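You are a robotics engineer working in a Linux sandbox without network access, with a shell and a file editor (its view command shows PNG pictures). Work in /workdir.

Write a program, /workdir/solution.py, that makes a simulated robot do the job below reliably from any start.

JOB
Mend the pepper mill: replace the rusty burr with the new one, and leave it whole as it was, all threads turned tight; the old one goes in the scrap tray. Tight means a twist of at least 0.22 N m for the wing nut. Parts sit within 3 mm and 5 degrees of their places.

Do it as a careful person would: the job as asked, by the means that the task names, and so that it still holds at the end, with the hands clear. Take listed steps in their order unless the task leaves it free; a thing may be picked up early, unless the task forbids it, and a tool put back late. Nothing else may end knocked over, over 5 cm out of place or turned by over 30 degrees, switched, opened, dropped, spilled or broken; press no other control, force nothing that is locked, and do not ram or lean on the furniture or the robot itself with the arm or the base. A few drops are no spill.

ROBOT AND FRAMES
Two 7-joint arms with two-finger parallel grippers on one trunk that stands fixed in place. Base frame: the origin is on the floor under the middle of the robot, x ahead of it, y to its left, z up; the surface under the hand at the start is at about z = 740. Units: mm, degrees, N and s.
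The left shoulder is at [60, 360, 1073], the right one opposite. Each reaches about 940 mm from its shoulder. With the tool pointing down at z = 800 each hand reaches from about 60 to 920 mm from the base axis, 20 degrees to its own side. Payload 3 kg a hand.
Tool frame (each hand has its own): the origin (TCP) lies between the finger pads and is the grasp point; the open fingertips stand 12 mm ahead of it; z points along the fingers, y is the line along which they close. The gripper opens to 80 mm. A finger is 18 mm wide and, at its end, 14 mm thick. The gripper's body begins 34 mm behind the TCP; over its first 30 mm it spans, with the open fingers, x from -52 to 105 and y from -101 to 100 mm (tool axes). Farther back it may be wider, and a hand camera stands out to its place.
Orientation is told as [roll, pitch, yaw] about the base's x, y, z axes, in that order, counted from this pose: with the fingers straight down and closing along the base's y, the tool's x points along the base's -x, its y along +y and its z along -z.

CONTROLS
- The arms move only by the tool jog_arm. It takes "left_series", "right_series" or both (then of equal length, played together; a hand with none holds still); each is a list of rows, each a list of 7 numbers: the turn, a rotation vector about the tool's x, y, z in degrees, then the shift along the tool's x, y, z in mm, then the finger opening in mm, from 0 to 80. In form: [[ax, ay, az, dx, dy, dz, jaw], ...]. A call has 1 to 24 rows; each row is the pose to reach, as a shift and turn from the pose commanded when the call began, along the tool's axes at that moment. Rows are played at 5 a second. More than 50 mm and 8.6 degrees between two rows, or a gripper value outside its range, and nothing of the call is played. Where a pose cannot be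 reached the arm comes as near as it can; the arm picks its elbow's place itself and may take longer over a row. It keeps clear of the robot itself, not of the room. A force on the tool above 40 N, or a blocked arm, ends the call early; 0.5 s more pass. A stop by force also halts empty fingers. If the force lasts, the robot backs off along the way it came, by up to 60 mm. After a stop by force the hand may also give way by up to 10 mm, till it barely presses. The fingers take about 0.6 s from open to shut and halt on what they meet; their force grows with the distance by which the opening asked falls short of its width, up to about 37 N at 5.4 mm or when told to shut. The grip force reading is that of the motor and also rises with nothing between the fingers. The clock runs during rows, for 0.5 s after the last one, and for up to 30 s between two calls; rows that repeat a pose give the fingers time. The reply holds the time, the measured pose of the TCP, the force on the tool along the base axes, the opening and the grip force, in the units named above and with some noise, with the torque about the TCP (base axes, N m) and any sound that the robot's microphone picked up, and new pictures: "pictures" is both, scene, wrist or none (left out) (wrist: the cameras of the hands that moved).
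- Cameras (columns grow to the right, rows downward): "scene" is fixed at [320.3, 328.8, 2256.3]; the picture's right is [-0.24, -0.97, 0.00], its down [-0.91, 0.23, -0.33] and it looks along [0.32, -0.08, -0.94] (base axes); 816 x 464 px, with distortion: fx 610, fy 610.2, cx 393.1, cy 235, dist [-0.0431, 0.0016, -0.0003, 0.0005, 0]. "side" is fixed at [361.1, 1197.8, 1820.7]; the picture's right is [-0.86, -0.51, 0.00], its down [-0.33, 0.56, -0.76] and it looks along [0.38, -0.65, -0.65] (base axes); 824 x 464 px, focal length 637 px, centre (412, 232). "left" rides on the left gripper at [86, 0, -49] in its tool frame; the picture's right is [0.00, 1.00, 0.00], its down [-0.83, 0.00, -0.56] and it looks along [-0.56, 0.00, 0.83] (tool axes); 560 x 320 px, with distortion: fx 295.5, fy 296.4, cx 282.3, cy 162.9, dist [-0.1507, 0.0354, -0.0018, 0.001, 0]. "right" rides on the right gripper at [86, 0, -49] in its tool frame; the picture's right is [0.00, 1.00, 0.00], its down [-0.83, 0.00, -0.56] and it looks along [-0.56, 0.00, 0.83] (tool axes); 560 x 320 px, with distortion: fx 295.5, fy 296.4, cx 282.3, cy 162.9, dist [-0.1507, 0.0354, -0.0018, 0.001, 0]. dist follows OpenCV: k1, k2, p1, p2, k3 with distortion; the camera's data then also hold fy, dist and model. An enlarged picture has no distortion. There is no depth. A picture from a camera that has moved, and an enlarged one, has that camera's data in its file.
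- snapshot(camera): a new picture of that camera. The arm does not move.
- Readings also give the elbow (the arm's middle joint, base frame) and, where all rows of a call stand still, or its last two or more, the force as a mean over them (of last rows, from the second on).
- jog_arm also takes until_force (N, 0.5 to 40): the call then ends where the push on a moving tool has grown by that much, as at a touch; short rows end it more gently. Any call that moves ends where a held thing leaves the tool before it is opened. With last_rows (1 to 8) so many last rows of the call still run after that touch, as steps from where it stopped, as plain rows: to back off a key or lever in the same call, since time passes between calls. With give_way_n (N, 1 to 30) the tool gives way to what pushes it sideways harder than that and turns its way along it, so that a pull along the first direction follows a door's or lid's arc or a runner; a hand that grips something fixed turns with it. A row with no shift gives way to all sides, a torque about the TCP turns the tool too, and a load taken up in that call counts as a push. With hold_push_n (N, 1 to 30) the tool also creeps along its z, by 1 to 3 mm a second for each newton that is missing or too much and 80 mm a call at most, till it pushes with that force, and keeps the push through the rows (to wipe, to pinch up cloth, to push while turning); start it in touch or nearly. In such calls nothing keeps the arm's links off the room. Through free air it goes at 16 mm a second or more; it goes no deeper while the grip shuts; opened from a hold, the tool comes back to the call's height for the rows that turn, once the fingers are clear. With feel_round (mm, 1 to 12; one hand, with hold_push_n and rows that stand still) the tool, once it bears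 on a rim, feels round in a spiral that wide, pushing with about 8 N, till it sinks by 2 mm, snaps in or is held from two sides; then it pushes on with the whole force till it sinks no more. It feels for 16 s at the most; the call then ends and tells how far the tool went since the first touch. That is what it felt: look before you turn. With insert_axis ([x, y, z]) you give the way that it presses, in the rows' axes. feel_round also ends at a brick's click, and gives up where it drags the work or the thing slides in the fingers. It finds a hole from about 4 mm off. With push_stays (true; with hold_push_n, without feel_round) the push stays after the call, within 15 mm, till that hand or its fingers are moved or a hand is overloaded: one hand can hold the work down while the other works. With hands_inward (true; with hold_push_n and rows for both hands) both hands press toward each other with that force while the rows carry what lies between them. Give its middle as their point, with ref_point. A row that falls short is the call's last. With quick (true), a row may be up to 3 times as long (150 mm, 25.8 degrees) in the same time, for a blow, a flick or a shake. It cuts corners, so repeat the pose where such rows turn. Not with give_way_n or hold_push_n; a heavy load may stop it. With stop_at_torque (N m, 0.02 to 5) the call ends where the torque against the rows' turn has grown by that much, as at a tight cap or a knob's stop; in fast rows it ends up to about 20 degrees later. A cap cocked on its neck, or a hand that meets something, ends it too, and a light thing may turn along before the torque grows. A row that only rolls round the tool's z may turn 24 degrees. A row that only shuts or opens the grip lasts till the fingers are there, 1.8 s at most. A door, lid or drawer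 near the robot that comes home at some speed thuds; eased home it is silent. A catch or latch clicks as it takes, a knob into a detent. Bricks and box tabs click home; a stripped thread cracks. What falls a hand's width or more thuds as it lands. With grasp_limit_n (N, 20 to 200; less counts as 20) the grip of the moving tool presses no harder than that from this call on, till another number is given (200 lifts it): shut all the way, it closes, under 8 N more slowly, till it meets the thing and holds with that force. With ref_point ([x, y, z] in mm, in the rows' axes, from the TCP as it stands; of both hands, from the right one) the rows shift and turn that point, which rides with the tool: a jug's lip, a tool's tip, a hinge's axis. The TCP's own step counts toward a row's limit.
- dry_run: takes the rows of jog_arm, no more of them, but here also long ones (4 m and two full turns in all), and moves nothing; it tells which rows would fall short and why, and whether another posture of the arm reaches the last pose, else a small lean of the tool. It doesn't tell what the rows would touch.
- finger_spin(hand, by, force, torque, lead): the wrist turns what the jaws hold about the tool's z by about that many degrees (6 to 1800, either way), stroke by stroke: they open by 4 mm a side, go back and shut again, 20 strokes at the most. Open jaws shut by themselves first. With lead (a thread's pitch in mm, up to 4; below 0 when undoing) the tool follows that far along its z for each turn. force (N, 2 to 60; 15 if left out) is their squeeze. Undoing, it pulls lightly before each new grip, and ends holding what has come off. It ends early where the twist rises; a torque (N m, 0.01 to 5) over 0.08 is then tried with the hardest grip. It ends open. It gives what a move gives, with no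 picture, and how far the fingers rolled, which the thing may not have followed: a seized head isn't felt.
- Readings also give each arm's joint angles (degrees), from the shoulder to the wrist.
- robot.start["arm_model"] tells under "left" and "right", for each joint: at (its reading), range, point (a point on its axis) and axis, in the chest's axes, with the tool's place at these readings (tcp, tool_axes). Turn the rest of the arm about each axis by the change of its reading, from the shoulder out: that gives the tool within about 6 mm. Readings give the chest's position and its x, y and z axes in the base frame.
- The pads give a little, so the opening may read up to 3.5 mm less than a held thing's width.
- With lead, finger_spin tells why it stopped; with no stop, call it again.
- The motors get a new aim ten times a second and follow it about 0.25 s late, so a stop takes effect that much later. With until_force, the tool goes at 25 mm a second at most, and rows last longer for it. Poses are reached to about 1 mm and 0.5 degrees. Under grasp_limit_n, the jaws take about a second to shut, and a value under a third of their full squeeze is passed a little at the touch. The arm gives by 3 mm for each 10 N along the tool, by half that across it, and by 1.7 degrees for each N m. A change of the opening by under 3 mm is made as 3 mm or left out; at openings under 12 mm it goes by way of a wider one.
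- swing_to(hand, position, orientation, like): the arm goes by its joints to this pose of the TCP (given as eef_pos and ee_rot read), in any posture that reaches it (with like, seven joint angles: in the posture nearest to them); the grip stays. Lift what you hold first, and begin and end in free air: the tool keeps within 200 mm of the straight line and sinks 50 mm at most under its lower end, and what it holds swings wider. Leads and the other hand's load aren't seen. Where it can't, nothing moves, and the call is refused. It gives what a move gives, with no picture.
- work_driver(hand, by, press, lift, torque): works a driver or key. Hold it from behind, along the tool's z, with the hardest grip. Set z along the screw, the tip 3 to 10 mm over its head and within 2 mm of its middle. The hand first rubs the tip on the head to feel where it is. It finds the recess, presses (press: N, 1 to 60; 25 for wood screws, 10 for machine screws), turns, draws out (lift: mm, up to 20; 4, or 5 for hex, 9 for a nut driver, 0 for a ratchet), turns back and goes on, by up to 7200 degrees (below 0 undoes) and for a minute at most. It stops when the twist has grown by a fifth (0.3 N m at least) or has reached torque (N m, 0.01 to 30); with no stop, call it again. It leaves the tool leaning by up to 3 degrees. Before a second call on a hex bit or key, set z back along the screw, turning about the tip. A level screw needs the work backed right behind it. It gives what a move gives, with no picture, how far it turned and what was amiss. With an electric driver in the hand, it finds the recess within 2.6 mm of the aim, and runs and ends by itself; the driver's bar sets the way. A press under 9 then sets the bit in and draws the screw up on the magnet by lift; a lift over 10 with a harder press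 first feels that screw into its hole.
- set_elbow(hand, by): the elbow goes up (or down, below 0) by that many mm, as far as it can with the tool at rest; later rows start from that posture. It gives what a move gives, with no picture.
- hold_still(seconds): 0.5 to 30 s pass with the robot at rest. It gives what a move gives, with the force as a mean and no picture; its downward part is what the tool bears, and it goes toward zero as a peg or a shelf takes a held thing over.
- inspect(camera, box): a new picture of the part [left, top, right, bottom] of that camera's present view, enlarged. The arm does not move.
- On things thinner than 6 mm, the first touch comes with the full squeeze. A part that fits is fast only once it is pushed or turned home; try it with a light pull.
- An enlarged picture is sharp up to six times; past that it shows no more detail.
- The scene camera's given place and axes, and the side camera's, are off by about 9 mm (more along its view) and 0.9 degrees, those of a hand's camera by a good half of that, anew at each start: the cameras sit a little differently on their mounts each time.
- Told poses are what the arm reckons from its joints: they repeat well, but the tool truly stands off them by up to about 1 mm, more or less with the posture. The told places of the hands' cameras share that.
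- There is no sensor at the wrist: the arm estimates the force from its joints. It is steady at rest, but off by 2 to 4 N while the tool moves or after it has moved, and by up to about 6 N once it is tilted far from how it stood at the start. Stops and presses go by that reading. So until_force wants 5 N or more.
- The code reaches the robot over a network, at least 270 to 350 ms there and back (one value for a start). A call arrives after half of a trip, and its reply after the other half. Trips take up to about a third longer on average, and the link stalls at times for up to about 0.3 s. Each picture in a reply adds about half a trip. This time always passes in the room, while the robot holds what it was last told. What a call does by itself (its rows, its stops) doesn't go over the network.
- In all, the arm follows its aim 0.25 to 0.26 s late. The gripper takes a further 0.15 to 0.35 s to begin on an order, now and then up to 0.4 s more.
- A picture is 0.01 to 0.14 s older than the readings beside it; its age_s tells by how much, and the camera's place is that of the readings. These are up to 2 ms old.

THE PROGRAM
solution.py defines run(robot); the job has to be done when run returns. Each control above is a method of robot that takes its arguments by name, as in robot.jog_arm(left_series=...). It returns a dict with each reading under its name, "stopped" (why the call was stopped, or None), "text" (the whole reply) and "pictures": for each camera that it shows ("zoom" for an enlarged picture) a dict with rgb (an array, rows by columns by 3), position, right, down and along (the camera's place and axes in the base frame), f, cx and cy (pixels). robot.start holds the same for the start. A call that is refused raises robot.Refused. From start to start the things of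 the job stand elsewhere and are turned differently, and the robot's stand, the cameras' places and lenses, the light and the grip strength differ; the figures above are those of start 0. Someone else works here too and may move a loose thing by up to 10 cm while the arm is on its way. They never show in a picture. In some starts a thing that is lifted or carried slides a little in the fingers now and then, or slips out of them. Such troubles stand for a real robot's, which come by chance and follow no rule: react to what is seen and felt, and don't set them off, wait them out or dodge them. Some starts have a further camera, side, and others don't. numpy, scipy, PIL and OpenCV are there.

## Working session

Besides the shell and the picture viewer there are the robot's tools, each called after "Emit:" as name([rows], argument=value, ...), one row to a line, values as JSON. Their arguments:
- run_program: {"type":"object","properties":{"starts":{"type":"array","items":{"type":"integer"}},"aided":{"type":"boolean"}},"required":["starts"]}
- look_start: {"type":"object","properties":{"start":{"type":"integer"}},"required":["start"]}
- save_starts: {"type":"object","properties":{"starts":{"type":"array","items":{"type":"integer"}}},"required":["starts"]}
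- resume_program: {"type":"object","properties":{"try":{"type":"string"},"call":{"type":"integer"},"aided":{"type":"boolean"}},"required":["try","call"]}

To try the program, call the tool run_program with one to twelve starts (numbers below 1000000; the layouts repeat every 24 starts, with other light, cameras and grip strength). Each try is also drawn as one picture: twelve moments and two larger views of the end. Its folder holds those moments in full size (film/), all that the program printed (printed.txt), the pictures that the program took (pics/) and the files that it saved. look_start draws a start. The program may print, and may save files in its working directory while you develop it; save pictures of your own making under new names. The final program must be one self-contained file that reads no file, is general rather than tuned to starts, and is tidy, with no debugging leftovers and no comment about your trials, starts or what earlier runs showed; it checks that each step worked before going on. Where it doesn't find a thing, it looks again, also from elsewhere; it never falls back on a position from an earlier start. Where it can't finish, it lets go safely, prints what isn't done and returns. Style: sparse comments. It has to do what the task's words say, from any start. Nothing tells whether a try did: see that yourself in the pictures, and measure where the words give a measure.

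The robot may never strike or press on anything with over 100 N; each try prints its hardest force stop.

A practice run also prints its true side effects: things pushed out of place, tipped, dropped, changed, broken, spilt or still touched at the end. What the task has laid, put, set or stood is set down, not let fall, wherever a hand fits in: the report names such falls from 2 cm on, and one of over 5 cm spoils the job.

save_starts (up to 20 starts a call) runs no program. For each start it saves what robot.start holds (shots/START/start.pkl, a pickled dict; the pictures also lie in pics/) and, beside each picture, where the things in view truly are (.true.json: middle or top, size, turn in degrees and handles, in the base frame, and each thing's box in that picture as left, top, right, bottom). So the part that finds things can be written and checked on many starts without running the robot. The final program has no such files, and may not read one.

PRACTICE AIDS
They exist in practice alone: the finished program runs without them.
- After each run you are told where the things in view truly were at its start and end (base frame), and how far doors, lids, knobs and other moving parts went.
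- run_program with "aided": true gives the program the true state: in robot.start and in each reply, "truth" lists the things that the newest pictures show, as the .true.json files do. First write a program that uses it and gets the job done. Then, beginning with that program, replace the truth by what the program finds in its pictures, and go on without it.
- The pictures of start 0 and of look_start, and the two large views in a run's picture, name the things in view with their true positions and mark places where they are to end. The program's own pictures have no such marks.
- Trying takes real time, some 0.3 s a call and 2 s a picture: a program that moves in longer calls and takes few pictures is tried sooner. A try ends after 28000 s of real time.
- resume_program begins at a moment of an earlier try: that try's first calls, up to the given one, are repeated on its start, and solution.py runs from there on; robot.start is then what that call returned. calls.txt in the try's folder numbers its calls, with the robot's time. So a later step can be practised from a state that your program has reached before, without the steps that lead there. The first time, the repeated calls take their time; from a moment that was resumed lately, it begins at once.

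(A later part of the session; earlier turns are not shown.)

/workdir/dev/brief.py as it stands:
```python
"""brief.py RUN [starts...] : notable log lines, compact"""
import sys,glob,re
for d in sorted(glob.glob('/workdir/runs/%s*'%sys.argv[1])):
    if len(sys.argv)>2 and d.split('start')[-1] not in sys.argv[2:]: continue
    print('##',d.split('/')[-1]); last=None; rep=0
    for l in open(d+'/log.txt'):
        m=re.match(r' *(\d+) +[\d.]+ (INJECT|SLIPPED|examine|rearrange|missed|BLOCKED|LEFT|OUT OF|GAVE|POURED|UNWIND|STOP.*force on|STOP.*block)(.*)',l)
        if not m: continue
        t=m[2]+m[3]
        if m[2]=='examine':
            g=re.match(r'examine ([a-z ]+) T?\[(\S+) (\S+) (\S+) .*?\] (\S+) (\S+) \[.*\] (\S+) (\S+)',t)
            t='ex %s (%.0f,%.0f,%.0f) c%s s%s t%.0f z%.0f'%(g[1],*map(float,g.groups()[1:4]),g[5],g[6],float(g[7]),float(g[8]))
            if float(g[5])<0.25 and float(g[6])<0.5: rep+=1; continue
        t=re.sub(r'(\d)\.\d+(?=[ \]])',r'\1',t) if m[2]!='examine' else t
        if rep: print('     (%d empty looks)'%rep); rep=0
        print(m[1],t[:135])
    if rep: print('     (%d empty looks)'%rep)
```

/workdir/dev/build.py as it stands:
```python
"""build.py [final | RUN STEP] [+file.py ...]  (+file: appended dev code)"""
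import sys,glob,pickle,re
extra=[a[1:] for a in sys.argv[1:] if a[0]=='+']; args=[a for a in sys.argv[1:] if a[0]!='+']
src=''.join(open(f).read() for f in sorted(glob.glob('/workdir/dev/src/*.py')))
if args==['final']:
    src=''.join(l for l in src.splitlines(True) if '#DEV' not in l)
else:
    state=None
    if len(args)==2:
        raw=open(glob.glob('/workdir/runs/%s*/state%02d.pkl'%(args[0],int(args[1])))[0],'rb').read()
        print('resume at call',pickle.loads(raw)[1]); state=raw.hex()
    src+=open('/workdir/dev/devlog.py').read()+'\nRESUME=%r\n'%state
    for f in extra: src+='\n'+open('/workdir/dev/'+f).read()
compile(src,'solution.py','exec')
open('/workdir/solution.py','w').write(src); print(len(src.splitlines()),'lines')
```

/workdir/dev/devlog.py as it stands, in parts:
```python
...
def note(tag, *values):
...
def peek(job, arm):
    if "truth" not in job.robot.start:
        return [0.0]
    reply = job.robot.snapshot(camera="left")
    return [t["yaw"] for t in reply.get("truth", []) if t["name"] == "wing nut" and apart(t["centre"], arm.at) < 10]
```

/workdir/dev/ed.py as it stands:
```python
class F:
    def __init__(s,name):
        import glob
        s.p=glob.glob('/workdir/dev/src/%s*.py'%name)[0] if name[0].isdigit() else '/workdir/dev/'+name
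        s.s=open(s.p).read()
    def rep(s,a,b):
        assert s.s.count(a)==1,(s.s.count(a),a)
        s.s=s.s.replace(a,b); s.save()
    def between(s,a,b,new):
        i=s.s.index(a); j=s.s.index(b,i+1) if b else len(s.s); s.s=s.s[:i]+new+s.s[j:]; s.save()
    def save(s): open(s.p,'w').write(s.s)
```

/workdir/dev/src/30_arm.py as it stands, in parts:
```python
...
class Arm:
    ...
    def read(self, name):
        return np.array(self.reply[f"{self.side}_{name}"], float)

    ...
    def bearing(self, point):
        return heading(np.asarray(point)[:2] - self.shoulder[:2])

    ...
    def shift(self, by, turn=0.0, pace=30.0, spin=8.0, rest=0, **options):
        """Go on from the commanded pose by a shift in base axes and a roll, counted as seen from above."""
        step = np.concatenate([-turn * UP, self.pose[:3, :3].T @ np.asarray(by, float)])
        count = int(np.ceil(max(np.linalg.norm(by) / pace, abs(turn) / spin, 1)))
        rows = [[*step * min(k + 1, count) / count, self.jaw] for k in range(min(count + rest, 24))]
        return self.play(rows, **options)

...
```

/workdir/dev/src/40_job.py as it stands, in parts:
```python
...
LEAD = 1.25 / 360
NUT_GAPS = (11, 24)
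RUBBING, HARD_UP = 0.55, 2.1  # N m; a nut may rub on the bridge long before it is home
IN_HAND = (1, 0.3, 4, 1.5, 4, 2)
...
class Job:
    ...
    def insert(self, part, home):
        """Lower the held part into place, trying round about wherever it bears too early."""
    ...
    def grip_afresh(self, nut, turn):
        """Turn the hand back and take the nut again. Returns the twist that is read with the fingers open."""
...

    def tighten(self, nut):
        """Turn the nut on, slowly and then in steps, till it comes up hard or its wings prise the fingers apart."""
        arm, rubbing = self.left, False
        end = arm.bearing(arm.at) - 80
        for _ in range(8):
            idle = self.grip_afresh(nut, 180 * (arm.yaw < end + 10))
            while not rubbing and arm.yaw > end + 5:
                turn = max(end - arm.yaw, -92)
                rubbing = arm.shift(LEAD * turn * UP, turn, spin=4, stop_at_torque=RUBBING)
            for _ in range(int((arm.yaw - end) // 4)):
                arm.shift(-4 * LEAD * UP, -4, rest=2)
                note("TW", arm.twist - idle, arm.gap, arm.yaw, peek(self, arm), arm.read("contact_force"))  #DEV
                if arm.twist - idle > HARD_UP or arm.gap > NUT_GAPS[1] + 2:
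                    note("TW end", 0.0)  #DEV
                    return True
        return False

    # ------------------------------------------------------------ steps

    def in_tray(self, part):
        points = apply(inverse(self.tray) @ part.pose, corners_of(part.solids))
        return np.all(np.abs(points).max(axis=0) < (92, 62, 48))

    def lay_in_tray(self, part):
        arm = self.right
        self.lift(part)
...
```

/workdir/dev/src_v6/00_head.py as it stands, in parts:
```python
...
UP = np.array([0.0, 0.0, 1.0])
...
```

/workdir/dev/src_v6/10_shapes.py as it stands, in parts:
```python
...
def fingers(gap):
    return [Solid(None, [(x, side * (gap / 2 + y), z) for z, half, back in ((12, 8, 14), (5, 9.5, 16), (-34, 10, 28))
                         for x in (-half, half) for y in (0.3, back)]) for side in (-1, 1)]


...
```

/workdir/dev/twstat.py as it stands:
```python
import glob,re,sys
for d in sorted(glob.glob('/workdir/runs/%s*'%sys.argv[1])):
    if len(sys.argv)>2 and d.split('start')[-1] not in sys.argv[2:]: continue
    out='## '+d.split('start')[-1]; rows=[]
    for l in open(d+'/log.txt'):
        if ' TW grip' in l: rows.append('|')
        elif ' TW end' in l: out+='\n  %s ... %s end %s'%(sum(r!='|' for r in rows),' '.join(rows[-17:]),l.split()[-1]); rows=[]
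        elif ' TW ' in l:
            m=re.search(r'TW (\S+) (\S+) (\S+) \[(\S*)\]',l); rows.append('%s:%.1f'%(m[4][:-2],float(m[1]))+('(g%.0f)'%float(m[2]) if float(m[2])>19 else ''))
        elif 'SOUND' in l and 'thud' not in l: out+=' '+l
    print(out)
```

```bash
cd /workdir && awk '$1>=535 && $1<=700' runs/052_start22/log.txt | grep -v "truth" | cut -c1-200 | head -120; awk '$1>=548 && $1<=578' runs/052_start22/trace.txt | cut -c1-200
```

```text
 539 1313.9 TW grip 0.01
 543 1322.1 TW 1.19 17.60 47.90 [86.0] [ 2.  -2.1  0.8]
 545 1324.2 TW 1.38 19.50 44.30 [86.0] [ 1.  -3.9  0. ]
 547 1326.2 TW 1.63 21.80 40.90 [86.0] [ 2.8 -4.4  1. ]
 549 1328.2 TW 1.77 24.30 36.90 [86.0] [ 2.6 -5.3 -0.7]
 551 1330.3 TW 0.57 23.40 30.50 [86.0] [-3.9 -8.6  1.3]
 553 1332.3 TW 0.56 24.00 26.40 [86.0] [ -9.5 -10.1   4.1]
 555 1334.3 TW 0.65 24.30 22.40 [86.0] [-13.3  -9.8   6. ]
 557 1336.3 TW 0.59 24.30 18.50 [86.0] [-16.1  -9.5   3.4]
 559 1338.3 TW 0.59 24.60 14.40 [86.0] [-20.7  -8.9   3.3]
 561 1340.3 TW 0.55 25.00 10.30 [86.0] [-27.1  -7.5   4. ]
 563 1342.4 TW 0.52 25.00 6.30 [86.0] [-26.7  -7.2   3.2]
 565 1344.4 TW 0.50 25.00 2.30 [86.0] [-35.5  -5.6   5.9]
 566 1346.4 STOP stopped in row 3 (left hand): the force on the tool passed its limit at 42 N (the readings are from after the stop); the commanded pose is now the measured one
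 567 1346.4 TW 0.21 24.30 -1.00 [] [-7.3 -0.2  3.6]
 569 1348.5 TW 0.03 13.40 -4.70 [] [-10.7   8.8   4.2]
 571 1350.5 TW 0.22 12.80 -8.30 [] [-17.8  10.7   5.2]
 573 1352.8 TW 0.25 11.80 -12.40 [] [-20.1  11.5   8.9]
 574 1355.1 STOP stopped in row 3 (left hand): the held thing left the tool; the commanded pose is now the measured one
 575 1356.7 SLIPPED wing nut [782.5 183.1 880.4 | 0.5 3.1 -16.9]
 582 1373.2 examine wing nut [801.1 181.4 878.7 | -0.6 0.9 -94.2] 0.54 0.82 [801.4 179.2 888.7] 1.10 878.56
 582 1373.2 grip wing nut [801.1 181.4 878.7 | 0.6 -0.9 85.8] 9.34
 585 1384.4 sighted wing nut [801.0 182.1 878.8 | 0.2 -1.0 85.2] 0.75 [801.1 181.4 878.7 | 0.6 -0.9 85.8]
 591 1395.7 clasp wing nut 16.30 T[800.7 181.5 894.3 | 0.0 -1.1 85.2] T[801.0 181.8 894.8 | 0.2 -1.0 85.2]
 592 1398.8 undo 0 1.00 [800.8 181.4 895.3] 16.30
 594 1405.9 undo 1 1.27 [800.7 181.7 896.4] 15.70
 596 1413.2 undo 2 -0.12 [800.7 181.3 895.7] 15.70
 598 1420.5 undo 3 0.77 [800.7 181.3 895.9] 15.40
 600 1427.3 undo 4 1.58 [800.7 181.6 896.2] 15.40
 602 1434.5 undo 5 1.17 [800.8 181.6 896.5] 15.40
 604 1441.3 undo 6 0.38 [800.7 181.8 896.4] 15.40
 606 1448.2 undo 7 -0.23 [801.  181.8 896.8] 15.40
 608 1455.3 undo 8 0.08 [800.8 181.7 897.6] 15.40
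 610 1462.1 undo 9 0.38 [800.9 181.2 897.9] 15.40
 612 1468.9 undo 10 0.38 [800.8 181.4 898.7] 15.40
 614 1475.7 undo 11 0.08 [800.7 181.7 899.7] 15.40
 616 1482.4 undo 12 -0.03 [800.7 181.3 899.8] 15.40
 618 1489.2 undo 13 4.27 [801.1 181.6 904.5] 15.40
 619 1490.7 mount wing nut [801.4 179.2 881.0 | 0.0 0.0 86.3] 0
 621 1492.9 hold wing nut T[-0.2 -0.1 12.8 | 0.2 -0.1 0.0] 1.00 [-0.2 0.1 -12.8 | -0.2 -0.1 180.0] [-0.1 -0.0 -14.0 | 0.0 0.1 -180.0]
 627 1501.9 hold wing nut T[-0.6 -0.4 13.0 | -0.1 -0.3 0.3] 0.00 [-0.5 0.3 -13.0 | 0.3 -0.1 179.7] [-0.5 0.3 -13.0 | 0.3 -0.1 179.7]
 627 1501.9 insert wing nut 11.67 [0. 0. 0.] 0
 633 1511.1 insert wing nut 11.57 [1.2 0.6 0. ] 0
 639 1520.3 insert wing nut 6.17 [0.1 1.3 0. ] 0
 645 1530.7 do 0 [801.  184.2 903.2] [ -0.2   0.4 -93.5] 14.70 [ 0.2  0.  -0.1] None
 647 1537.5 do 1 [800.9 184.2 901.5] [  0.    0.4 -93.3] 15.00 [0.3 0.2 0. ] None
 649 1544.1 do 2 [800.8 183.9 900.6] [ -0.2   0.2 -93.5] 15.00 [ 0.3  0.2 -0. ] None
 651 1550.8 do 3 [801.  183.8 900.3] [  0.    0.4 -93.3] 15.00 [0.2 0.2 0. ] None
 653 1557.3 do 4 [801.  184.3 899.7] [ -0.1   0.5 -93.6] 15.00 [ 0.3  0.2 -0.1] None
 655 1564.0 do 5 [800.9 184.2 899.4] [ -0.1   0.5 -93.3] 15.00 [ 0.3  0.2 -0.1] None
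 657 1570.8 do 6 [800.6 183.8 899.2] [  0.1   0.5 -93.5] 15.00 [ 0.2  0.2 -0.1] None
 659 1577.4 do 7 [800.9 184.1 898.3] [ -0.1   0.5 -93.4] 15.00 [ 0.2  0.3 -0.1] None
 661 1584.2 do 8 [800.9 183.9 897.6] [ -0.1   0.2 -93.2] 15.00 [ 0.3  0.2 -0.1] None
 663 1591.0 do 9 [800.9 183.8 897.1] [  0.    0.4 -93.2] 15.00 [0.1 0.2 0.1] None
 665 1597.5 do 10 [800.6 178.9 897.1] [  0.    0.  -93.7] 15.00 [0.1 0.3 0.3] None
 668 1605.7 TW grip -0.04
 673 1626.6 TW grip 0.03
 677 1636.4 TW 1.18 17.90 23.60 [-118.0] [ 1.  -2.8  1.2]
 679 1638.5 TW 1.38 19.80 20.10 [-118.0] [ 0.4 -3.   1.6]
 681 1640.6 TW 1.72 22.10 16.40 [-118.0] [-1.2 -6.9  1.7]
 683 1642.7 TW 0.84 25.00 10.90 [-118.0] [-6.8 -4.   1.4]
 685 1644.8 TW 0.73 25.30 6.70 [-118.0] [-10.5  -5.6   3.3]
 687 1647.0 TW 0.81 25.90 2.60 [-118.0] [-16.4  -2.5   3.8]
 689 1649.1 TW 0.76 26.60 -1.10 [-118.0] [-19.2  -3.    4.8]
 689 1649.1 TW end 0.00
 696 1665.3 seated wing nut [801.3 180.0 878.0 | -0.6 3.3 61.7] 0.71 [0.9 0.2 -2.9 | -0.6 3.3 -24.6]
 696 1665.3 ===== 13 put on the crank
 696 1665.3 grip crank [594.8 478.4 739.0 | 0.0 0.0 36.1] 30.00
 699 1673.9 sighted crank [593.4 480.4 739.0 | 0.0 0.0 36.2] 0.97 [594.8 478.4 739.0 | 0.0 0.0 36.1]
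548 1328.2 jog_arm l [800.4, 178.9, 896.2] [0.3, 0.4, 36.9] F[2.6, -5.3, -0.7] T[0.23, 0.22, 1.78] gap 24.3  J[-130, -79, 102, 62, 75, 85, 26]
549 1328.2 snapshot l None None FNone TNone gap None  J[]
550 1330.3 jog_arm l [798.2, 175.8, 895.6] [0.6, 0.5, 30.5] F[-3.9, -8.6, 1.3] T[0.17, 0.34, 0.58] gap 23.4  J[-130, -79, 102, 62, 74, 85, 20]
551 1330.3 snapshot l None None FNone TNone gap None  J[]
552 1332.3 jog_arm l [797.1, 175.3, 895.8] [0.5, 0.8, 26.4] F[-9.5, -10.1, 4.1] T[0.37, 0.34, 0.57] gap 24.0  J[-130, -79, 102, 62, 74, 86, 16]
553 1332.3 snapshot l None None FNone TNone gap None  J[]
554 1334.3 jog_arm l [796.5, 175.3, 895.6] [0.8, 0.8, 22.4] F[-13.3, -9.8, 6.0] T[0.51, 0.36, 0.66] gap 24.3  J[-130, -79, 102, 62, 73, 86, 12]
555 1334.3 snapshot l None None FNone TNone gap None  J[]
556 1336.3 jog_arm l [795.3, 175.0, 895.8] [0.8, 0.8, 18.5] F[-16.1, -9.5, 3.4] T[0.5, 0.42, 0.6] gap 24.3  J[-129, -78, 103, 63, 73, 85, 8]
557 1336.3 snapshot l None None FNone TNone gap None  J[]
558 1338.3 jog_arm l [794.3, 175.0, 895.5] [0.8, 1.0, 14.4] F[-20.7, -8.9, 3.3] T[0.5, 0.19, 0.6] gap 24.6  J[-129, -78, 103, 63, 73, 85, 4]
559 1338.3 snapshot l None None FNone TNone gap None  J[]
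560 1340.3 jog_arm l [793.3, 175.4, 895.5] [0.7, 1.1, 10.3] F[-27.1, -7.5, 4.0] T[0.54, 0.3, 0.56] gap 25.0  J[-129, -78, 103, 64, 73, 85, 0]
561 1340.3 snapshot l None None FNone TNone gap None  J[]
562 1342.4 jog_arm l [792.8, 175.8, 895.6] [0.6, 1.2, 6.3] F[-26.7, -7.2, 3.2] T[0.55, 0.33, 0.53] gap 25.0  J[-129, -78, 103, 64, 72, 85, -4]
563 1342.4 snapshot l None None FNone TNone gap None  J[]
564 1344.4 jog_arm l [791.5, 176.4, 895.7] [0.7, 1.0, 2.3] F[-35.5, -5.6, 5.9] T[0.25, 0.33, 0.51] gap 25.0  J[-128, -78, 103, 64, 72, 84, -8]
565 1344.4 snapshot l None None FNone TNone gap None  J[]
566 1346.4 jog_arm l [790.3, 176.6, 895.5] [1.1, 1.0, -1.0] F[-7.3, -0.2, 3.6] T[0.39, 0.12, 0.22] gap 24.3 stopped in row 3 (left hand): the force on the tool passed its limit at 42 N (the readings a
567 1346.4 snapshot l None None FNone TNone gap None  J[]
568 1348.5 jog_arm l [789.4, 182.4, 896.0] [0.8, 1.3, -4.7] F[-10.7, 8.8, 4.2] T[0.16, 0.06, 0.04] gap 13.4  J[-128, -77, 104, 66, 71, 84, -16]
569 1348.5 snapshot l None None FNone TNone gap None  J[]
570 1350.5 jog_arm l [788.7, 183.5, 896.2] [0.5, 1.3, -8.3] F[-17.8, 10.7, 5.2] T[0.09, -0.05, 0.23] gap 12.8  J[-128, -77, 104, 66, 71, 84, -20]
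571 1350.5 snapshot l None None FNone TNone gap None  J[]
572 1352.8 jog_arm l [787.8, 184.3, 896.2] [0.5, 1.4, -12.4] F[-20.1, 11.5, 8.9] T[0.28, 0.15, 0.26] gap 11.8  J[-128, -76, 104, 66, 71, 84, -24]
573 1352.8 snapshot l None None FNone TNone gap None  J[]
574 1355.1 jog_arm l [783.6, 183.1, 893.8] [0.4, 2.9, -16.9] F[-5.8, -0.1, 2.3] T[0.13, 0.19, -0.01] gap 0.0 stopped in row 3 (left hand): the held thing left the tool; the commanded pose is now the m
575 1356.7 hold_still l [783.7, 183.1, 893.7] [0.4, 2.7, -16.9] F[-4.9, 0.1, 1.6] T[0.15, 0.17, 0.0] gap 0.0  J[-128, -76, 104, 66, 70, 85, -28]
576 1358.8 jog_arm l [783.4, 183.3, 893.7] [0.4, 2.8, -17.0] F[1.5, -0.6, 0.0] T[0.13, 0.12, 0.04] gap 44.2  J[-128, -76, 104, 66, 70, 85, -28]
577 1362.9 jog_arm l [790.9, 161.7, 998.0] [-0.3, 0.1, 56.4] F[0.4, -2.6, 1.5] T[0.34, 0.0, -0.03] gap 44.2  J[-129, -72, 98, 60, 71, 92, 48]
578 1364.0 jog_arm l [790.9, 161.7, 997.8] [-0.3, 0.1, 56.3] F[0.5, -2.6, 1.2] T[0.38, 0.06, 0.03] gap 44.2  J[-129, -72, 98, 60, 71, 92, 48]
```

```bash
cd /workdir && python - <<'E'
import sys; sys.path.insert(0,'dev')
from ed import F
f=F('40')
f.between('''    def tighten(self, nut):''','''    # ------------------------------------------------------------ steps''','''    def tighten(self, nut):
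        """Turn the nut on, slowly and then in steps, till it comes up hard or its wings force the fingers."""
        arm, rubbing = self.left, False
        end = arm.bearing(arm.at) - 80
        for _ in range(8):
            idle, peak = self.grip_afresh(nut, 180 * (arm.yaw < end + 10)), 0.0
            while not rubbing and arm.yaw > end + 5:
                turn = max(end - arm.yaw, -92)
                rubbing = arm.shift(LEAD * turn * UP, turn, spin=4, stop_at_torque=RUBBING)
            for _ in range(int((arm.yaw - end) // 4)):
                arm.shift(-4 * LEAD * UP, -4, rest=2)
                note("TW", arm.twist - idle, arm.gap, arm.yaw, peek(self, arm), arm.read("contact_force"))  #DEV
                peak = max(peak, arm.twist - idle)
                prised, skidded = arm.gap > 22.5, arm.twist - idle < peak - 0.7
                if peak > (FIRM if prised or skidded else HARD_UP):
                    note("TW end", arm.read("grip_force"))  #DEV
                    return True
        return False

''')
f.rep('RUBBING, HARD_UP = 0.55, 2.1  #','RUBBING, FIRM, HARD_UP = 0.55, 1.1, 2.1  #')
E
python dev/build.py final && python dev/lint.py; python dev/build.py
```

```text
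1643 lines
undefined set()
long []
1769 lines
```

Emit:
run_program(starts=[22,54,1,5,7,9,12,14,16,19,20,23], aided=true)

```text
start 22: the program ran to its end; ended at 2063 s after 980 calls; force stops 0; side effects: none; picture: runs/053_start22/film.png
truly, at the start (base frame, mm): burr middle [636.0, -21.0, 813.0], turned -88.0 degrees; green hopper middle [800.0, 120.0, 840.0], turned -90.0 degrees; red bridge middle [800.0, 120.0, 883.0], turned -90.0 degrees; crank middle [833.0, 101.0, 927.0], turned -30.0 degrees; wing nut middle [800.0, 180.0, 892.0], turned -90.0 degrees; wing nut middle [800.0, 60.0, 892.0], turned -90.0 degrees; rusty burr middle [800.0, 120.0, 861.0], turned -90.0 degrees; scrap tray top [820.0, -195.0, 744.0], turned -90.0 degrees
truly, at the end (base frame, mm): burr middle [800.0, 119.0, 861.0], turned -86.0 degrees; green hopper middle [800.0, 120.0, 840.0], turned -98.0 degrees; red bridge middle [800.0, 119.0, 883.0], turned -90.0 degrees; crank middle [835.0, 102.0, 927.0], turned -27.0 degrees; wing nut middle [800.0, 180.0, 893.0], turned 60.0 degrees; wing nut middle [800.0, 60.0, 892.0], turned -101.0 degrees; rusty burr middle [817.0, -205.0, 757.0], turned 92.0 degrees; scrap tray top [820.0, -195.0, 744.0], turned -90.0 degrees
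The mill is mended.

start 54: the program ran to its end; ended at 1422 s after 661 calls; force stops 0; side effects: none; picture: runs/053_start54/film.png
truly, at the start (base frame, mm): burr middle [671.0, -23.0, 813.0], turned -85.0 degrees; green hopper middle [800.0, 120.0, 840.0], turned -90.0 degrees; red bridge middle [800.0, 120.0, 883.0], turned -90.0 degrees; crank middle [833.0, 101.0, 927.0], turned -30.0 degrees; wing nut middle [800.0, 180.0, 892.0], turned -90.0 degrees; wing nut middle [800.0, 60.0, 892.0], turned -90.0 degrees; rusty burr middle [800.0, 120.0, 861.0], turned -90.0 degrees; scrap tray top [820.0, -195.0, 744.0], turned -90.0 degrees; spindle block middle [671.0, -23.0, 750.0], turned -85.0 degrees
truly, at the end (base frame, mm): burr middle [800.0, 120.0, 861.0], turned -88.0 degrees; green hopper middle [800.0, 119.0, 840.0], turned -99.0 degrees; red bridge middle [801.0, 119.0, 883.0], turned -90.0 degrees; crank middle [834.0, 102.0, 927.0], turned -28.0 degrees; wing nut middle [800.0, 180.0, 893.0], turned 85.0 degrees; wing nut middle [800.0, 60.0, 892.0], turned 141.0 degrees; rusty burr middle [820.0, -196.0, 756.0], turned 94.0 degrees; scrap tray top [820.0, -195.0, 744.0], turned -90.0 degrees
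The mill is mended.

start 1: the program ran to its end; ended at 1076 s after 462 calls; force stops 0; side effects: none; picture: runs/053_start1/film.png
truly, at the start (base frame, mm): burr middle [701.0, -22.0, 813.0], turned -99.0 degrees; green hopper middle [800.0, 120.0, 840.0], turned -90.0 degrees; red bridge middle [800.0, 120.0, 883.0], turned -90.0 degrees; crank middle [833.0, 101.0, 927.0], turned -30.0 degrees; wing nut middle [800.0, 180.0, 892.0], turned -90.0 degrees; wing nut middle [800.0, 60.0, 892.0], turned -90.0 degrees; rusty burr middle [800.0, 120.0, 861.0], turned -90.0 degrees; scrap tray top [820.0, -195.0, 744.0], turned -90.0 degrees; spindle block middle [701.0, -22.0, 750.0], turned -99.0 degrees; scrap tray middle [820.0, -195.0, 754.0], turned -90.0 degrees
truly, at the end (base frame, mm): burr middle [801.0, 119.0, 861.0], turned -88.0 degrees; green hopper middle [800.0, 119.0, 840.0], turned -97.0 degrees; red bridge middle [801.0, 119.0, 883.0], turned -90.0 degrees; crank middle [834.0, 101.0, 927.0], turned -28.0 degrees; wing nut middle [800.0, 180.0, 893.0], turned 86.0 degrees; wing nut middle [800.0, 60.0, 892.0], turned -179.0 degrees; rusty burr middle [818.0, -194.0, 757.0], turned 92.0 degrees; scrap tray top [820.0, -195.0, 744.0], turned -90.0 degrees
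The mill is mended.

start 5: the program ran to its end; ended at 1207 s after 500 calls; force stops 0; side effects: none; picture: runs/053_start5/film.png
truly, at the start (base frame, mm): burr middle [751.0, -54.0, 813.0], turned -115.0 degrees; green hopper middle [800.0, 120.0, 840.0], turned -90.0 degrees; red bridge middle [800.0, 120.0, 883.0], turned -90.0 degrees; crank middle [833.0, 101.0, 927.0], turned -30.0 degrees; wing nut middle [800.0, 180.0, 892.0], turned -90.0 degrees; wing nut middle [800.0, 60.0, 892.0], turned -90.0 degrees; rusty burr middle [800.0, 120.0, 861.0], turned -90.0 degrees; scrap tray top [820.0, -195.0, 744.0], turned -90.0 degrees; spindle block middle [751.0, -54.0, 750.0], turned -115.0 degrees
truly, at the end (base frame, mm): burr middle [800.0, 120.0, 861.0], turned -147.0 degrees; green hopper middle [800.0, 120.0, 840.0], turned -100.0 degrees; red bridge middle [801.0, 120.0, 883.0], turned -90.0 degrees; crank middle [835.0, 102.0, 927.0], turned -27.0 degrees; wing nut middle [800.0, 180.0, 893.0], turned 86.0 degrees; wing nut middle [800.0, 60.0, 892.0], turned -98.0 degrees; rusty burr middle [817.0, -188.0, 756.0], turned 90.0 degrees; scrap tray top [820.0, -195.0, 744.0], turned -90.0 degrees
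The mill is mended.

start 7: the program ran to its end; ended at 1169 s after 454 calls; force stops 0; side effects: mill nut1 on the floor; picture: runs/053_start7/film.png
truly, at the start (base frame, mm): burr middle [661.0, -56.0, 813.0], turned -67.0 degrees; green hopper middle [800.0, 120.0, 840.0], turned -90.0 degrees; red bridge middle [800.0, 120.0, 883.0], turned -90.0 degrees; crank middle [833.0, 101.0, 927.0], turned -30.0 degrees; wing nut middle [800.0, 180.0, 892.0], turned -90.0 degrees; wing nut middle [800.0, 60.0, 892.0], turned -90.0 degrees; rusty burr middle [800.0, 120.0, 861.0], turned -90.0 degrees; scrap tray top [820.0, -195.0, 744.0], turned -90.0 degrees; spindle block middle [661.0, -56.0, 750.0], turned -67.0 degrees; scrap tray middle [820.0, -195.0, 754.0], turned -90.0 degrees
truly, at the end (base frame, mm): burr middle [800.0, 119.0, 861.0], turned -50.0 degrees; green hopper middle [800.0, 120.0, 841.0], turned -94.0 degrees; red bridge middle [801.0, 119.0, 884.0], turned -90.0 degrees; crank middle [700.0, 570.0, 757.0], turned 28.0 degrees; wing nut middle [800.0, 60.0, 892.0], turned -134.0 degrees; rusty burr middle [820.0, -200.0, 757.0], turned 92.0 degrees; scrap tray top [820.0, -195.0, 744.0], turned -90.0 degrees
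Stopped: the wing nut is not to be found. Not done: screw on the second wing nut; put on the crank.

start 9: the program ran to its end; ended at 1222 s after 525 calls; force stops 0; side effects: none; picture: runs/053_start9/film.png
truly, at the start (base frame, mm): burr middle [664.0, 42.0, 813.0], turned -116.0 degrees; green hopper middle [800.0, 120.0, 840.0], turned -90.0 degrees; red bridge middle [800.0, 120.0, 883.0], turned -90.0 degrees; crank middle [833.0, 101.0, 927.0], turned -30.0 degrees; wing nut middle [800.0, 180.0, 892.0], turned -90.0 degrees; wing nut middle [800.0, 60.0, 892.0], turned -90.0 degrees; rusty burr middle [800.0, 120.0, 861.0], turned -90.0 degrees; scrap tray top [820.0, -195.0, 744.0], turned -90.0 degrees; spindle block middle [664.0, 42.0, 750.0], turned -116.0 degrees
truly, at the end (base frame, mm): burr middle [800.0, 120.0, 861.0], turned -148.0 degrees; green hopper middle [800.0, 120.0, 840.0], turned -96.0 degrees; red bridge middle [801.0, 119.0, 883.0], turned -90.0 degrees; crank middle [834.0, 102.0, 927.0], turned -28.0 degrees; wing nut middle [800.0, 180.0, 893.0], turned 85.0 degrees; wing nut middle [800.0, 60.0, 892.0], turned -140.0 degrees; rusty burr middle [819.0, -186.0, 757.0], turned 91.0 degrees; scrap tray top [820.0, -195.0, 744.0], turned -90.0 degrees
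The mill is mended.

start 12: the program ran to its end; ended at 1188 s after 518 calls; force stops 0; side effects: none; picture: runs/053_start12/film.png
truly, at the start (base frame, mm): burr middle [788.0, -50.0, 813.0], turned -59.0 degrees; green hopper middle [800.0, 120.0, 840.0], turned -90.0 degrees; red bridge middle [800.0, 120.0, 883.0], turned -90.0 degrees; crank middle [833.0, 101.0, 927.0], turned -30.0 degrees; wing nut middle [800.0, 180.0, 892.0], turned -90.0 degrees; wing nut middle [800.0, 60.0, 892.0], turned -90.0 degrees; rusty burr middle [800.0, 120.0, 861.0], turned -90.0 degrees; scrap tray top [820.0, -195.0, 744.0], turned -90.0 degrees
truly, at the end (base frame, mm): burr middle [801.0, 120.0, 861.0], turned -27.0 degrees; green hopper middle [801.0, 120.0, 840.0], turned -92.0 degrees; red bridge middle [801.0, 119.0, 883.0], turned -90.0 degrees; crank middle [835.0, 102.0, 927.0], turned -27.0 degrees; wing nut middle [800.0, 180.0, 893.0], turned 85.0 degrees; wing nut middle [800.0, 60.0, 892.0], turned 176.0 degrees; rusty burr middle [819.0, -196.0, 757.0], turned 91.0 degrees; scrap tray top [820.0, -195.0, 744.0], turned -90.0 degrees
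The mill is mended.

start 14: the program ran to its end; ended at 1227 s after 540 calls; force stops 0; side effects: none; picture: runs/053_start14/film.png
truly, at the start (base frame, mm): burr middle [654.0, -29.0, 813.0], turned -107.0 degrees; green hopper middle [800.0, 120.0, 840.0], turned -90.0 degrees; red bridge middle [800.0, 120.0, 883.0], turned -90.0 degrees; crank middle [833.0, 101.0, 927.0], turned -30.0 degrees; wing nut middle [800.0, 180.0, 892.0], turned -90.0 degrees; wing nut middle [800.0, 60.0, 892.0], turned -90.0 degrees; rusty burr middle [800.0, 120.0, 861.0], turned -90.0 degrees; scrap tray top [820.0, -195.0, 744.0], turned -90.0 degrees; spindle block middle [654.0, -29.0, 750.0], turned -107.0 degrees; scrap tray middle [820.0, -195.0, 754.0], turned -90.0 degrees
truly, at the end (base frame, mm): burr middle [801.0, 119.0, 861.0], turned -89.0 degrees; green hopper middle [800.0, 120.0, 840.0], turned -91.0 degrees; red bridge middle [801.0, 119.0, 883.0], turned -90.0 degrees; crank middle [834.0, 100.0, 927.0], turned -30.0 degrees; wing nut middle [800.0, 180.0, 893.0], turned 89.0 degrees; wing nut middle [800.0, 60.0, 892.0], turned -161.0 degrees; rusty burr middle [819.0, -201.0, 757.0], turned 91.0 degrees; scrap tray top [820.0, -195.0, 744.0], turned -90.0 degrees
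The mill is mended.

start 16: the program ran to its end; ended at 1239 s after 586 calls; force stops 0; side effects: none; picture: runs/053_start16/film.png
truly, at the start (base frame, mm): burr middle [776.0, -53.0, 813.0], turned -103.0 degrees; green hopper middle [800.0, 120.0, 840.0], turned -90.0 degrees; red bridge middle [800.0, 120.0, 883.0], turned -90.0 degrees; crank middle [833.0, 101.0, 927.0], turned -30.0 degrees; wing nut middle [800.0, 180.0, 892.0], turned -90.0 degrees; wing nut middle [800.0, 60.0, 892.0], turned -90.0 degrees; rusty burr middle [800.0, 120.0, 861.0], turned -90.0 degrees; scrap tray top [820.0, -195.0, 744.0], turned -90.0 degrees
truly, at the end (base frame, mm): burr middle [800.0, 119.0, 861.0], turned -148.0 degrees; green hopper middle [800.0, 120.0, 840.0], turned -97.0 degrees; red bridge middle [801.0, 119.0, 883.0], turned -90.0 degrees; crank middle [834.0, 101.0, 927.0], turned -28.0 degrees; wing nut middle [800.0, 180.0, 893.0], turned 63.0 degrees; wing nut middle [800.0, 60.0, 892.0], turned -167.0 degrees; rusty burr middle [818.0, -188.0, 757.0], turned 91.0 degrees; scrap tray top [820.0, -195.0, 744.0], turned -90.0 degrees
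The mill is mended.

start 19: the program ran to its end; ended at 1247 s after 568 calls; force stops 0; side effects: none; picture: runs/053_start19/film.png
truly, at the start (base frame, mm): burr middle [642.0, -38.0, 813.0], turned -126.0 degrees; green hopper middle [800.0, 120.0, 840.0], turned -90.0 degrees; red bridge middle [800.0, 120.0, 883.0], turned -90.0 degrees; crank middle [833.0, 101.0, 927.0], turned -30.0 degrees; wing nut middle [800.0, 180.0, 892.0], turned -90.0 degrees; wing nut middle [800.0, 60.0, 892.0], turned -90.0 degrees; rusty burr middle [800.0, 120.0, 861.0], turned -90.0 degrees; scrap tray top [820.0, -195.0, 744.0], turned -90.0 degrees; spindle block middle [642.0, -38.0, 750.0], turned -126.0 degrees; scrap tray middle [820.0, -195.0, 754.0], turned -90.0 degrees
truly, at the end (base frame, mm): burr middle [800.0, 119.0, 861.0], turned -146.0 degrees; green hopper middle [800.0, 119.0, 840.0], turned -96.0 degrees; red bridge middle [801.0, 119.0, 883.0], turned -90.0 degrees; crank middle [835.0, 102.0, 927.0], turned -27.0 degrees; wing nut middle [800.0, 180.0, 893.0], turned 62.0 degrees; wing nut middle [800.0, 60.0, 892.0], turned 175.0 degrees; rusty burr middle [820.0, -195.0, 757.0], turned 91.0 degrees; scrap tray top [820.0, -195.0, 744.0], turned -90.0 degrees
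The mill is mended.

start 20: the program ran to its end; ended at 1213 s after 527 calls; force stops 0; side effects: none; picture: runs/053_start20/film.png
truly, at the start (base frame, mm): burr middle [689.0, -30.0, 813.0], turned -116.0 degrees; green hopper middle [800.0, 120.0, 840.0], turned -90.0 degrees; red bridge middle [800.0, 120.0, 883.0], turned -90.0 degrees; crank middle [833.0, 101.0, 927.0], turned -30.0 degrees; wing nut middle [800.0, 180.0, 892.0], turned -90.0 degrees; wing nut middle [800.0, 60.0, 892.0], turned -90.0 degrees; rusty burr middle [800.0, 120.0, 861.0], turned -90.0 degrees; scrap tray top [820.0, -195.0, 744.0], turned -90.0 degrees; scrap tray middle [820.0, -195.0, 754.0], turned -90.0 degrees; spindle block middle [689.0, -30.0, 750.0], turned -116.0 degrees
truly, at the end (base frame, mm): burr middle [800.0, 120.0, 861.0], turned -148.0 degrees; green hopper middle [800.0, 119.0, 840.0], turned -93.0 degrees; red bridge middle [801.0, 120.0, 883.0], turned -90.0 degrees; crank middle [834.0, 102.0, 927.0], turned -28.0 degrees; wing nut middle [800.0, 180.0, 893.0], turned 86.0 degrees; wing nut middle [800.0, 60.0, 892.0], turned -126.0 degrees; rusty burr middle [820.0, -197.0, 757.0], turned 91.0 degrees; scrap tray top [820.0, -195.0, 744.0], turned -90.0 degrees
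The mill is mended.

start 23: the program ran to its end; ended at 1304 s after 694 calls; force stops 0; side effects: none; picture: runs/053_start23/film.png
truly, at the start (base frame, mm): burr middle [732.0, -52.0, 813.0], turned -80.0 degrees; green hopper middle [800.0, 120.0, 840.0], turned -90.0 degrees; red bridge middle [800.0, 120.0, 883.0], turned -90.0 degrees; crank middle [833.0, 101.0, 927.0], turned -30.0 degrees; wing nut middle [800.0, 180.0, 892.0], turned -90.0 degrees; wing nut middle [800.0, 60.0, 892.0], turned -90.0 degrees; rusty burr middle [800.0, 120.0, 861.0], turned -90.0 degrees; scrap tray top [820.0, -195.0, 744.0], turned -90.0 degrees; spindle block middle [732.0, -52.0, 750.0], turned -80.0 degrees
truly, at the end (base frame, mm): burr middle [800.0, 120.0, 861.0], turned -90.0 degrees; green hopper middle [800.0, 119.0, 840.0], turned -97.0 degrees; red bridge middle [801.0, 119.0, 883.0], turned -90.0 degrees; crank middle [834.0, 100.0, 927.0], turned -30.0 degrees; wing nut middle [800.0, 180.0, 893.0], turned 85.0 degrees; wing nut middle [800.0, 60.0, 892.0], turned 136.0 degrees; rusty burr middle [819.0, -200.0, 757.0], turned 91.0 degrees; scrap tray top [820.0, -195.0, 744.0], turned -90.0 degrees
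The mill is mended.
```

```bash
cd /workdir && python dev/twstat.py 053; python dev/brief.py 053 | cut -c1-200 | head -120
```

```text
## 1
  4 ... | | | | -180:1.2 -180:1.4 -180:1.5(g21) -180:1.8(g23) end 32.7
  16 ... 130:0.9 127:0.8 123:0.8 | 119:0.8 116:1.0 112:0.8 108:0.9 104:1.1 101:1.0 97:1.0 93:1.0 89:1.1 86:1.1 85:1.5(g19) 85:1.6(g21) 85:2.1(g24) end 33.3
## 12
  5 ... | | | | 176:0.6 175:1.3 175:1.4(g19) 175:1.7(g21) 175:2.0(g24) end 36.0
  40 ... 132:1.1 128:1.1 125:1.1 | 121:1.1 117:1.1 114:1.2 110:1.3 106:1.3 102:1.4 99:1.4 95:1.2 91:1.3 87:1.4 85:1.7 85:1.6(g21) 85:2.0(g23) end 35.9
## 14
  7 ... | | | | -154:0.6 -157:0.6 -160:0.6 -162:1.2 -162:1.6 -162:1.8 -162:2.1(g21) end 42.2
  14 ... | | 126:0.8 122:0.6 | 118:0.9 114:1.0 111:0.8 107:0.8 103:1.1 99:1.1 95:0.9 91:0.9 88:1.2 88:1.6 88:1.8(g20) 88:2.2(g22) end 41.5
## 16
  10 ... | | | | -151:0.6 -154:0.3 -158:0.5 -162:0.7 -165:0.6 -168:0.9 -168:1.4 -168:1.5(g19) -168:1.9(g22) -168:2.0(g24) end 34.8
  56 ... 113:0.7 109:0.8 105:0.9 101:0.9 98:0.9 94:1.1 90:0.8 86:1.1 82:1.0 79:1.1 75:1.0 71:1.0 67:1.1 64:1.2 63:1.4 63:1.6(g21) 63:1.7(g23) end 35.0
## 19
  15 ... | | -146:0.5 -150:0.4 -153:0.6 -157:0.6 -161:0.6 -164:0.7 -168:0.7 -172:0.8 -175:0.8 -179:0.8 177:0.8 175:1.1 175:1.4 175:1.5(g20) 175:2.0(g23) end 32.1
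  43 ... 112:0.9 108:1.1 104:1.1 101:1.1 97:0.9 93:0.9 89:1.1 85:1.2 82:1.1 78:1.2 75:1.2 71:1.4 68:1.3(g19) 64:1.3(g19) 61:1.4(g20) 61:1.6(g22) 61:2.1(g24) end 32.3
## 20
  5 ... | | | | -126:1.0 -126:1.4 -126:1.6 -126:1.7(g21) -126:2.2(g23) end 34.9
  19 ... 124:0.5 121:0.6 | 117:0.7 113:0.4 109:0.6 105:0.4 101:0.7 97:0.5 93:0.5 89:0.7 86:0.7 85:1.4 85:1.4 85:1.6(g20) 85:2.0(g22) 85:2.4(g25) end 35.4
## 22
  4 ... | | | | -102:1.1 -102:1.4 -102:1.7(g20) -102:1.9(g23) end 32.0
  7 ... | | | 70:0.7 66:0.8 62:0.8 60:1.1 60:1.4 60:1.7(g20) 60:1.8(g23) end 32.2
## 23
  26 ... -177:0.8 180:0.9 176:0.8 173:1.0 169:1.0 165:1.0 162:1.2 158:1.2 154:1.3 151:1.4 147:1.4 144:1.4 140:1.5 136:1.5 135:1.7 135:2.0(g20) 135:2.3(g22) end 43.1
  97 ... 138:1.3 134:1.3 130:1.3 126:1.4 | 122:1.5 118:1.6 115:1.6 111:1.5 107:1.6 104:1.5 100:1.6 97:1.5 93:1.6 89:1.8 85:1.7 84:2.2(g20) end 43.5
## 5
  4 ... | | | | -99:1.3 -99:1.9 -99:1.7(g20) -99:2.4(g21) end 39.5
  4 ... | | | 86:1.5 86:1.9 86:2.0(g20) 86:2.3(g22) end 39.6
## 54
  12 ... | | | | 169:0.6 166:0.7 162:0.7 158:0.8 155:0.9 151:0.8 148:1.0 144:1.2 141:1.4 141:1.5 141:1.6(g21) 141:2.0(g23) end 33.1
  51 ... 135:1.4 132:1.3 128:1.4 | 124:1.1 120:1.2 117:1.2 113:1.2 110:1.4(g19) 106:1.2(g19) 102:1.3(g20) 99:1.4(g20) 95:1.4(g20) 91:1.5(g20) 88:1.4(g20) 85:1.8(g21) 85:2.2(g23) end 33.9
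## 7
  5 ... | | | | -134:0.9 -134:1.5 -134:1.6(g19) -134:2.0(g22) -134:2.2(g24) end 32.8
## 9
  4 ... | | | | -142:1.0 -142:1.7 -142:1.9 -142:2.2(g21) end 43.0
  20 ... 132:0.5 128:0.6 124:0.6 | 120:0.7 116:0.9 112:0.9 108:0.7 105:0.9 101:1.2 97:0.8 93:0.9 89:1.0 85:1.0 85:1.8 85:1.9 85:2.3(g21) end 43.1
## 053_start1
## 053_start12
## 053_start14
207 ex rusty burr (886,-204,768) c0.70 s0.83 t97 z745
287 ex wing nut (644,327,740) c0.75 s0.94 t0 z740
## 053_start16
209 ex rusty burr (885,-183,767) c0.74 s0.93 t98 z744
## 053_start19
274 ex wing nut (577,383,740) c0.73 s0.94 t0 z740
## 053_start20
## 053_start22
87 SLIPPED wing nut [801 178 914 | 0 0 86]
94 ex wing nut (801,179,889) c0.74 s0.84 t0 z889
185 ex hopper (801,118,808) c0.83 s0.89 t0 z808
236 ex rusty burr (883,-214,765) c0.73 s0.89 t97 z744
287 ex hopper (780,309,738) c0.88 s0.99 t1 z738
323 SLIPPED bridge [631 252 902 | -0 -0 -90]
332 ex bridge (631,253,740) c0.84 s0.97 t3 z739
534 SLIPPED crank [667 554 866 | -0 -0 29]
544 ex crank (646,545,750) c0.76 s0.93 t90 z738
544 rearrange crank [645 545 751 | 89 -0 42] left T[718 575 754 | 0 48 -47] 25 T[0 -0 -0 | 0 -36 -0]
557 SLIPPED crank [644 498 946 | 6 0 18]
566 ex crank (642,516,739) c0.79 s0.96 t1 z738
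909 ex crank (733,586,738) c0.78 s0.93 t1 z738
## 053_start23
## 053_start5
170 SLIPPED hopper [801 118 843 | 0 0 -90]
178 ex hopper (798,118,808) c0.83 s0.92 t0 z808
226 ex rusty burr (884,-182,765) c0.73 s0.90 t97 z743
## 053_start54
280 SLIPPED bridge [629 247 945 | -0 -0 -91]
289 ex bridge (632,248,742) c0.85 s0.98 t1 z741
576 SLIPPED crank [783 173 944 | 0 -0 -22]
     (1 empty looks)
592 ex crank (715,250,757) c0.67 s0.87 t166 z741
592 rearrange crank T[715 249 756 | -0 14 -162] left T[717 250 755 | -0 48 -162] 23 T[0 -0 -0 | -0 -60 0]
623 ex crank (661,655,742) c0.75 s0.90 t0 z742
## 053_start7
132 SLIPPED wing nut [783 90 944 | -0 -0 71]
     (1 empty looks)
149 ex wing nut (728,-82,749) c0.82 s0.93 t96 z740
280 rearrange wing nut T[728 -81 749 | -83 15 78] left T[742 -85 753 | 0 8 170] 35 T[-0 0 0 | 0 52 0]
294 SLIPPED wing nut T[728 -82 940 | -83 16 78]
306 ex wing nut (700,-82,749) c0.81 s0.87 t59 z741
306 rearrange wing nut [700 -82 747 | -49 39 -71] left T[712 -84 761 | 0 0 170] 26 T[-0 0 -0 | 0 52 0]
319 SLIPPED wing nut [637 386 924 | -4 5 54]
339 ex wing nut (639,469,740) c0.49 s0.97 t0 z740
     (1 empty looks)
452 OUT OF REACH <run_path>.OutOfReach: the wing nut is not to be found
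452 GAVE UP Traceback (most recent call last):
## 053_start9
210 ex rusty burr (886,-179,766) c0.71 s0.91 t98 z743
288 missed wing nut 0 T[640 389 753 | 0 0 10] T[639 389 753 | 0 0 10]
300 ex wing nut (604,333,740) c0.79 s0.94 t0 z740
```

```bash
cd /workdir && awk '$1>=275 && $1<=460' runs/053_start7/log.txt | grep -v "TW\| do " | cut -c1-200 | head -150
```

```text
 278  697.0       truth red bridge (800.0, 120.0, 883.0) -90.00 0 (872.0, 894.0)
 280  701.8 seated bridge [800.2 118.9 871.5 | -0.7 -0.0 -89.8] 0.84 [0.3 0.4 -0.7 | -0.7 -0.0 0.3]
 280  701.8 ===== 11 screw on the first wing nut
 280  701.8 grip wing nut T[728.3 -81.5 749.1 | -83.9 15.9 78.3] -inf
 280  701.8 rearrange wing nut T[728.3 -81.5 749.1 | -83.9 15.9 78.3] left T[742.3 -85.0 753.6 | 0.0 8.0 170.0] 35.91 T[-0.0 0.0 0.0 | 0.0 52.0 0.0]
 282  708.1 place for wing nut [640.7 382.8 747.2 | -51.2 -10.2 -4.4]
 285  718.3 sighted wing nut T[728.4 -82.2 749.1 | -83.6 16.7 79.2] 0.84 T[728.3 -81.5 749.1 | -83.9 15.9 78.3]
 291  729.7 clasp wing nut 34.70 T[742.1 -86.2 753.8 | 0.8 8.0 170.7] T[742.4 -85.4 753.8 | 0.8 7.7 170.8]
 293  733.2 STOP stopped in row 6 (left hand): the held thing left the tool; the commanded pose is now the measured one
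 294  734.9 SLIPPED wing nut T[728.3 -82.0 940.6 | -83.8 16.9 78.9]
 299  749.5       truth wing nut (708.0, -83.0, 753.0) 107.00 60 (731.0, 775.0)
 299  749.5       truth rusty burr (820.0, -200.0, 757.0) 92.00 97 (722.0, 791.0)
 299  749.5       truth spindle block (660.0, -54.0, 750.0) -64.00 0 (740.0, 760.0)
 306  769.7 examine wing nut [700.4 -82.4 748.7 | -49.2 39.0 -71.8] 0.81 0.87 [710.8 -83.5 745.3] 59.46 740.95
 306  769.7 grip wing nut [700.4 -82.4 747.9 | -49.2 39.0 -71.8] -inf
 306  769.7 rearrange wing nut [700.4 -82.4 747.9 | -49.2 39.0 -71.8] left T[712.7 -84.6 761.3 | 0.0 0.0 170.0] 26.67 T[-0.0 0.0 -0.0 | 0.0 52.0 0.0]
 309  788.1 place for wing nut [640.1 387.0 741.3 | -4.9 5.6 54.4]
 312  798.2 sighted wing nut [699.5 -81.9 748.0 | -49.1 39.2 -72.6] 0.71 [700.4 -82.4 747.9 | -49.2 39.0 -71.8]
 315  805.5 clasp wing nut 14.80 T[711.8 -84.5 761.8 | -0.2 0.0 169.0] T[711.7 -84.4 761.3 | -0.2 -0.0 169.1]
 318  814.1 STOP stopped in row 20 (left hand): the held thing left the tool; the commanded pose is now the measured one
 318  814.1 SOUND heard: thud
 319  815.8 SOUND heard: thud
 319  815.8 SLIPPED wing nut [637.7 386.9 924.2 | -4.9 5.5 54.5]
 322  823.0       truth wing nut (-861.0, 520.0, 8.0) 115.00 96 (-7.0, 22.0)
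 324  827.8       truth wing nut (639.0, 470.0, 750.0) -2.00 0 (740.0, 761.0)
 339  872.0 examine wing nut [638.9 469.0 739.6 | 0.3 0.3 177.2] 0.49 0.97 [657.3 488.1 745.3] 0.45 739.50
 339  872.0 grip wing nut [638.9 469.0 740.2 | 0.0 0.0 -2.8] 12.80
 341  880.6 sighted wing nut [638.0 469.0 740.2 | 0.0 0.0 -2.7] 0.85 [638.9 469.0 740.2 | 0.0 0.0 -2.8]
 347  891.3 clasp wing nut 16.40 T[637.7 469.5 753.1 | -0.1 0.1 -2.9] T[638.0 469.0 753.5 | 0.0 0.0 -2.7]
 348  892.9 mount wing nut [799.8 59.3 882.2 | 0.0 0.0 77.9] 0
 350  899.1       truth wing nut (801.0, 61.0, 913.0) 81.00 1 (903.0, 924.0)
 350  899.1 hold wing nut T[0.3 -0.1 14.4 | 0.2 1.1 -0.0] 1.00 [0.2 0.0 -14.4 | 0.1 0.8 -179.9] [0.2 -0.1 -12.9 | 0.3 -0.2 180.0]
 355  907.4 insert wing nut 7.51 [0. 0. 0.] 0
 402 1050.4       truth green hopper (800.0, 120.0, 841.0) -94.00 1 (807.0, 874.0)
 402 1050.4       truth red bridge (801.0, 119.0, 884.0) -90.00 1 (871.0, 896.0)
 402 1050.4       truth wing nut (800.0, 60.0, 892.0) -134.00 0 (881.0, 902.0)
 402 1050.4       truth wing nut (-861.0, 520.0, 8.0) 115.00 96 (-7.0, 22.0)
 417 1073.4 seated wing nut [799.7 59.2 880.7 | 0.0 -0.4 46.7] 0.66 [-0.0 0.0 -1.5 | 0.0 -0.4 -31.2]
 417 1073.4 ===== 12 screw on the second wing nut
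 417 1073.4 grip wing nut [639.4 469.2 740.2 | 0.0 0.0 20.7] 30.00
 419 1079.1 sighted wing nut [639.4 469.2 740.2 | 0.0 0.0 20.7] 0.00 [639.4 469.2 740.2 | 0.0 0.0 20.7]
 437 1130.4 examine wing nut [758.4 137.9 808.5 | 0.0 -60.0 0.0] 0.00 0.00 [749.5 137.9 813.7] 60.00 798.43
 452 1165.5 OUT OF REACH <run_path>.OutOfReach: the wing nut is not to be found
 452 1165.5 GAVE UP Traceback (most recent call last):
```

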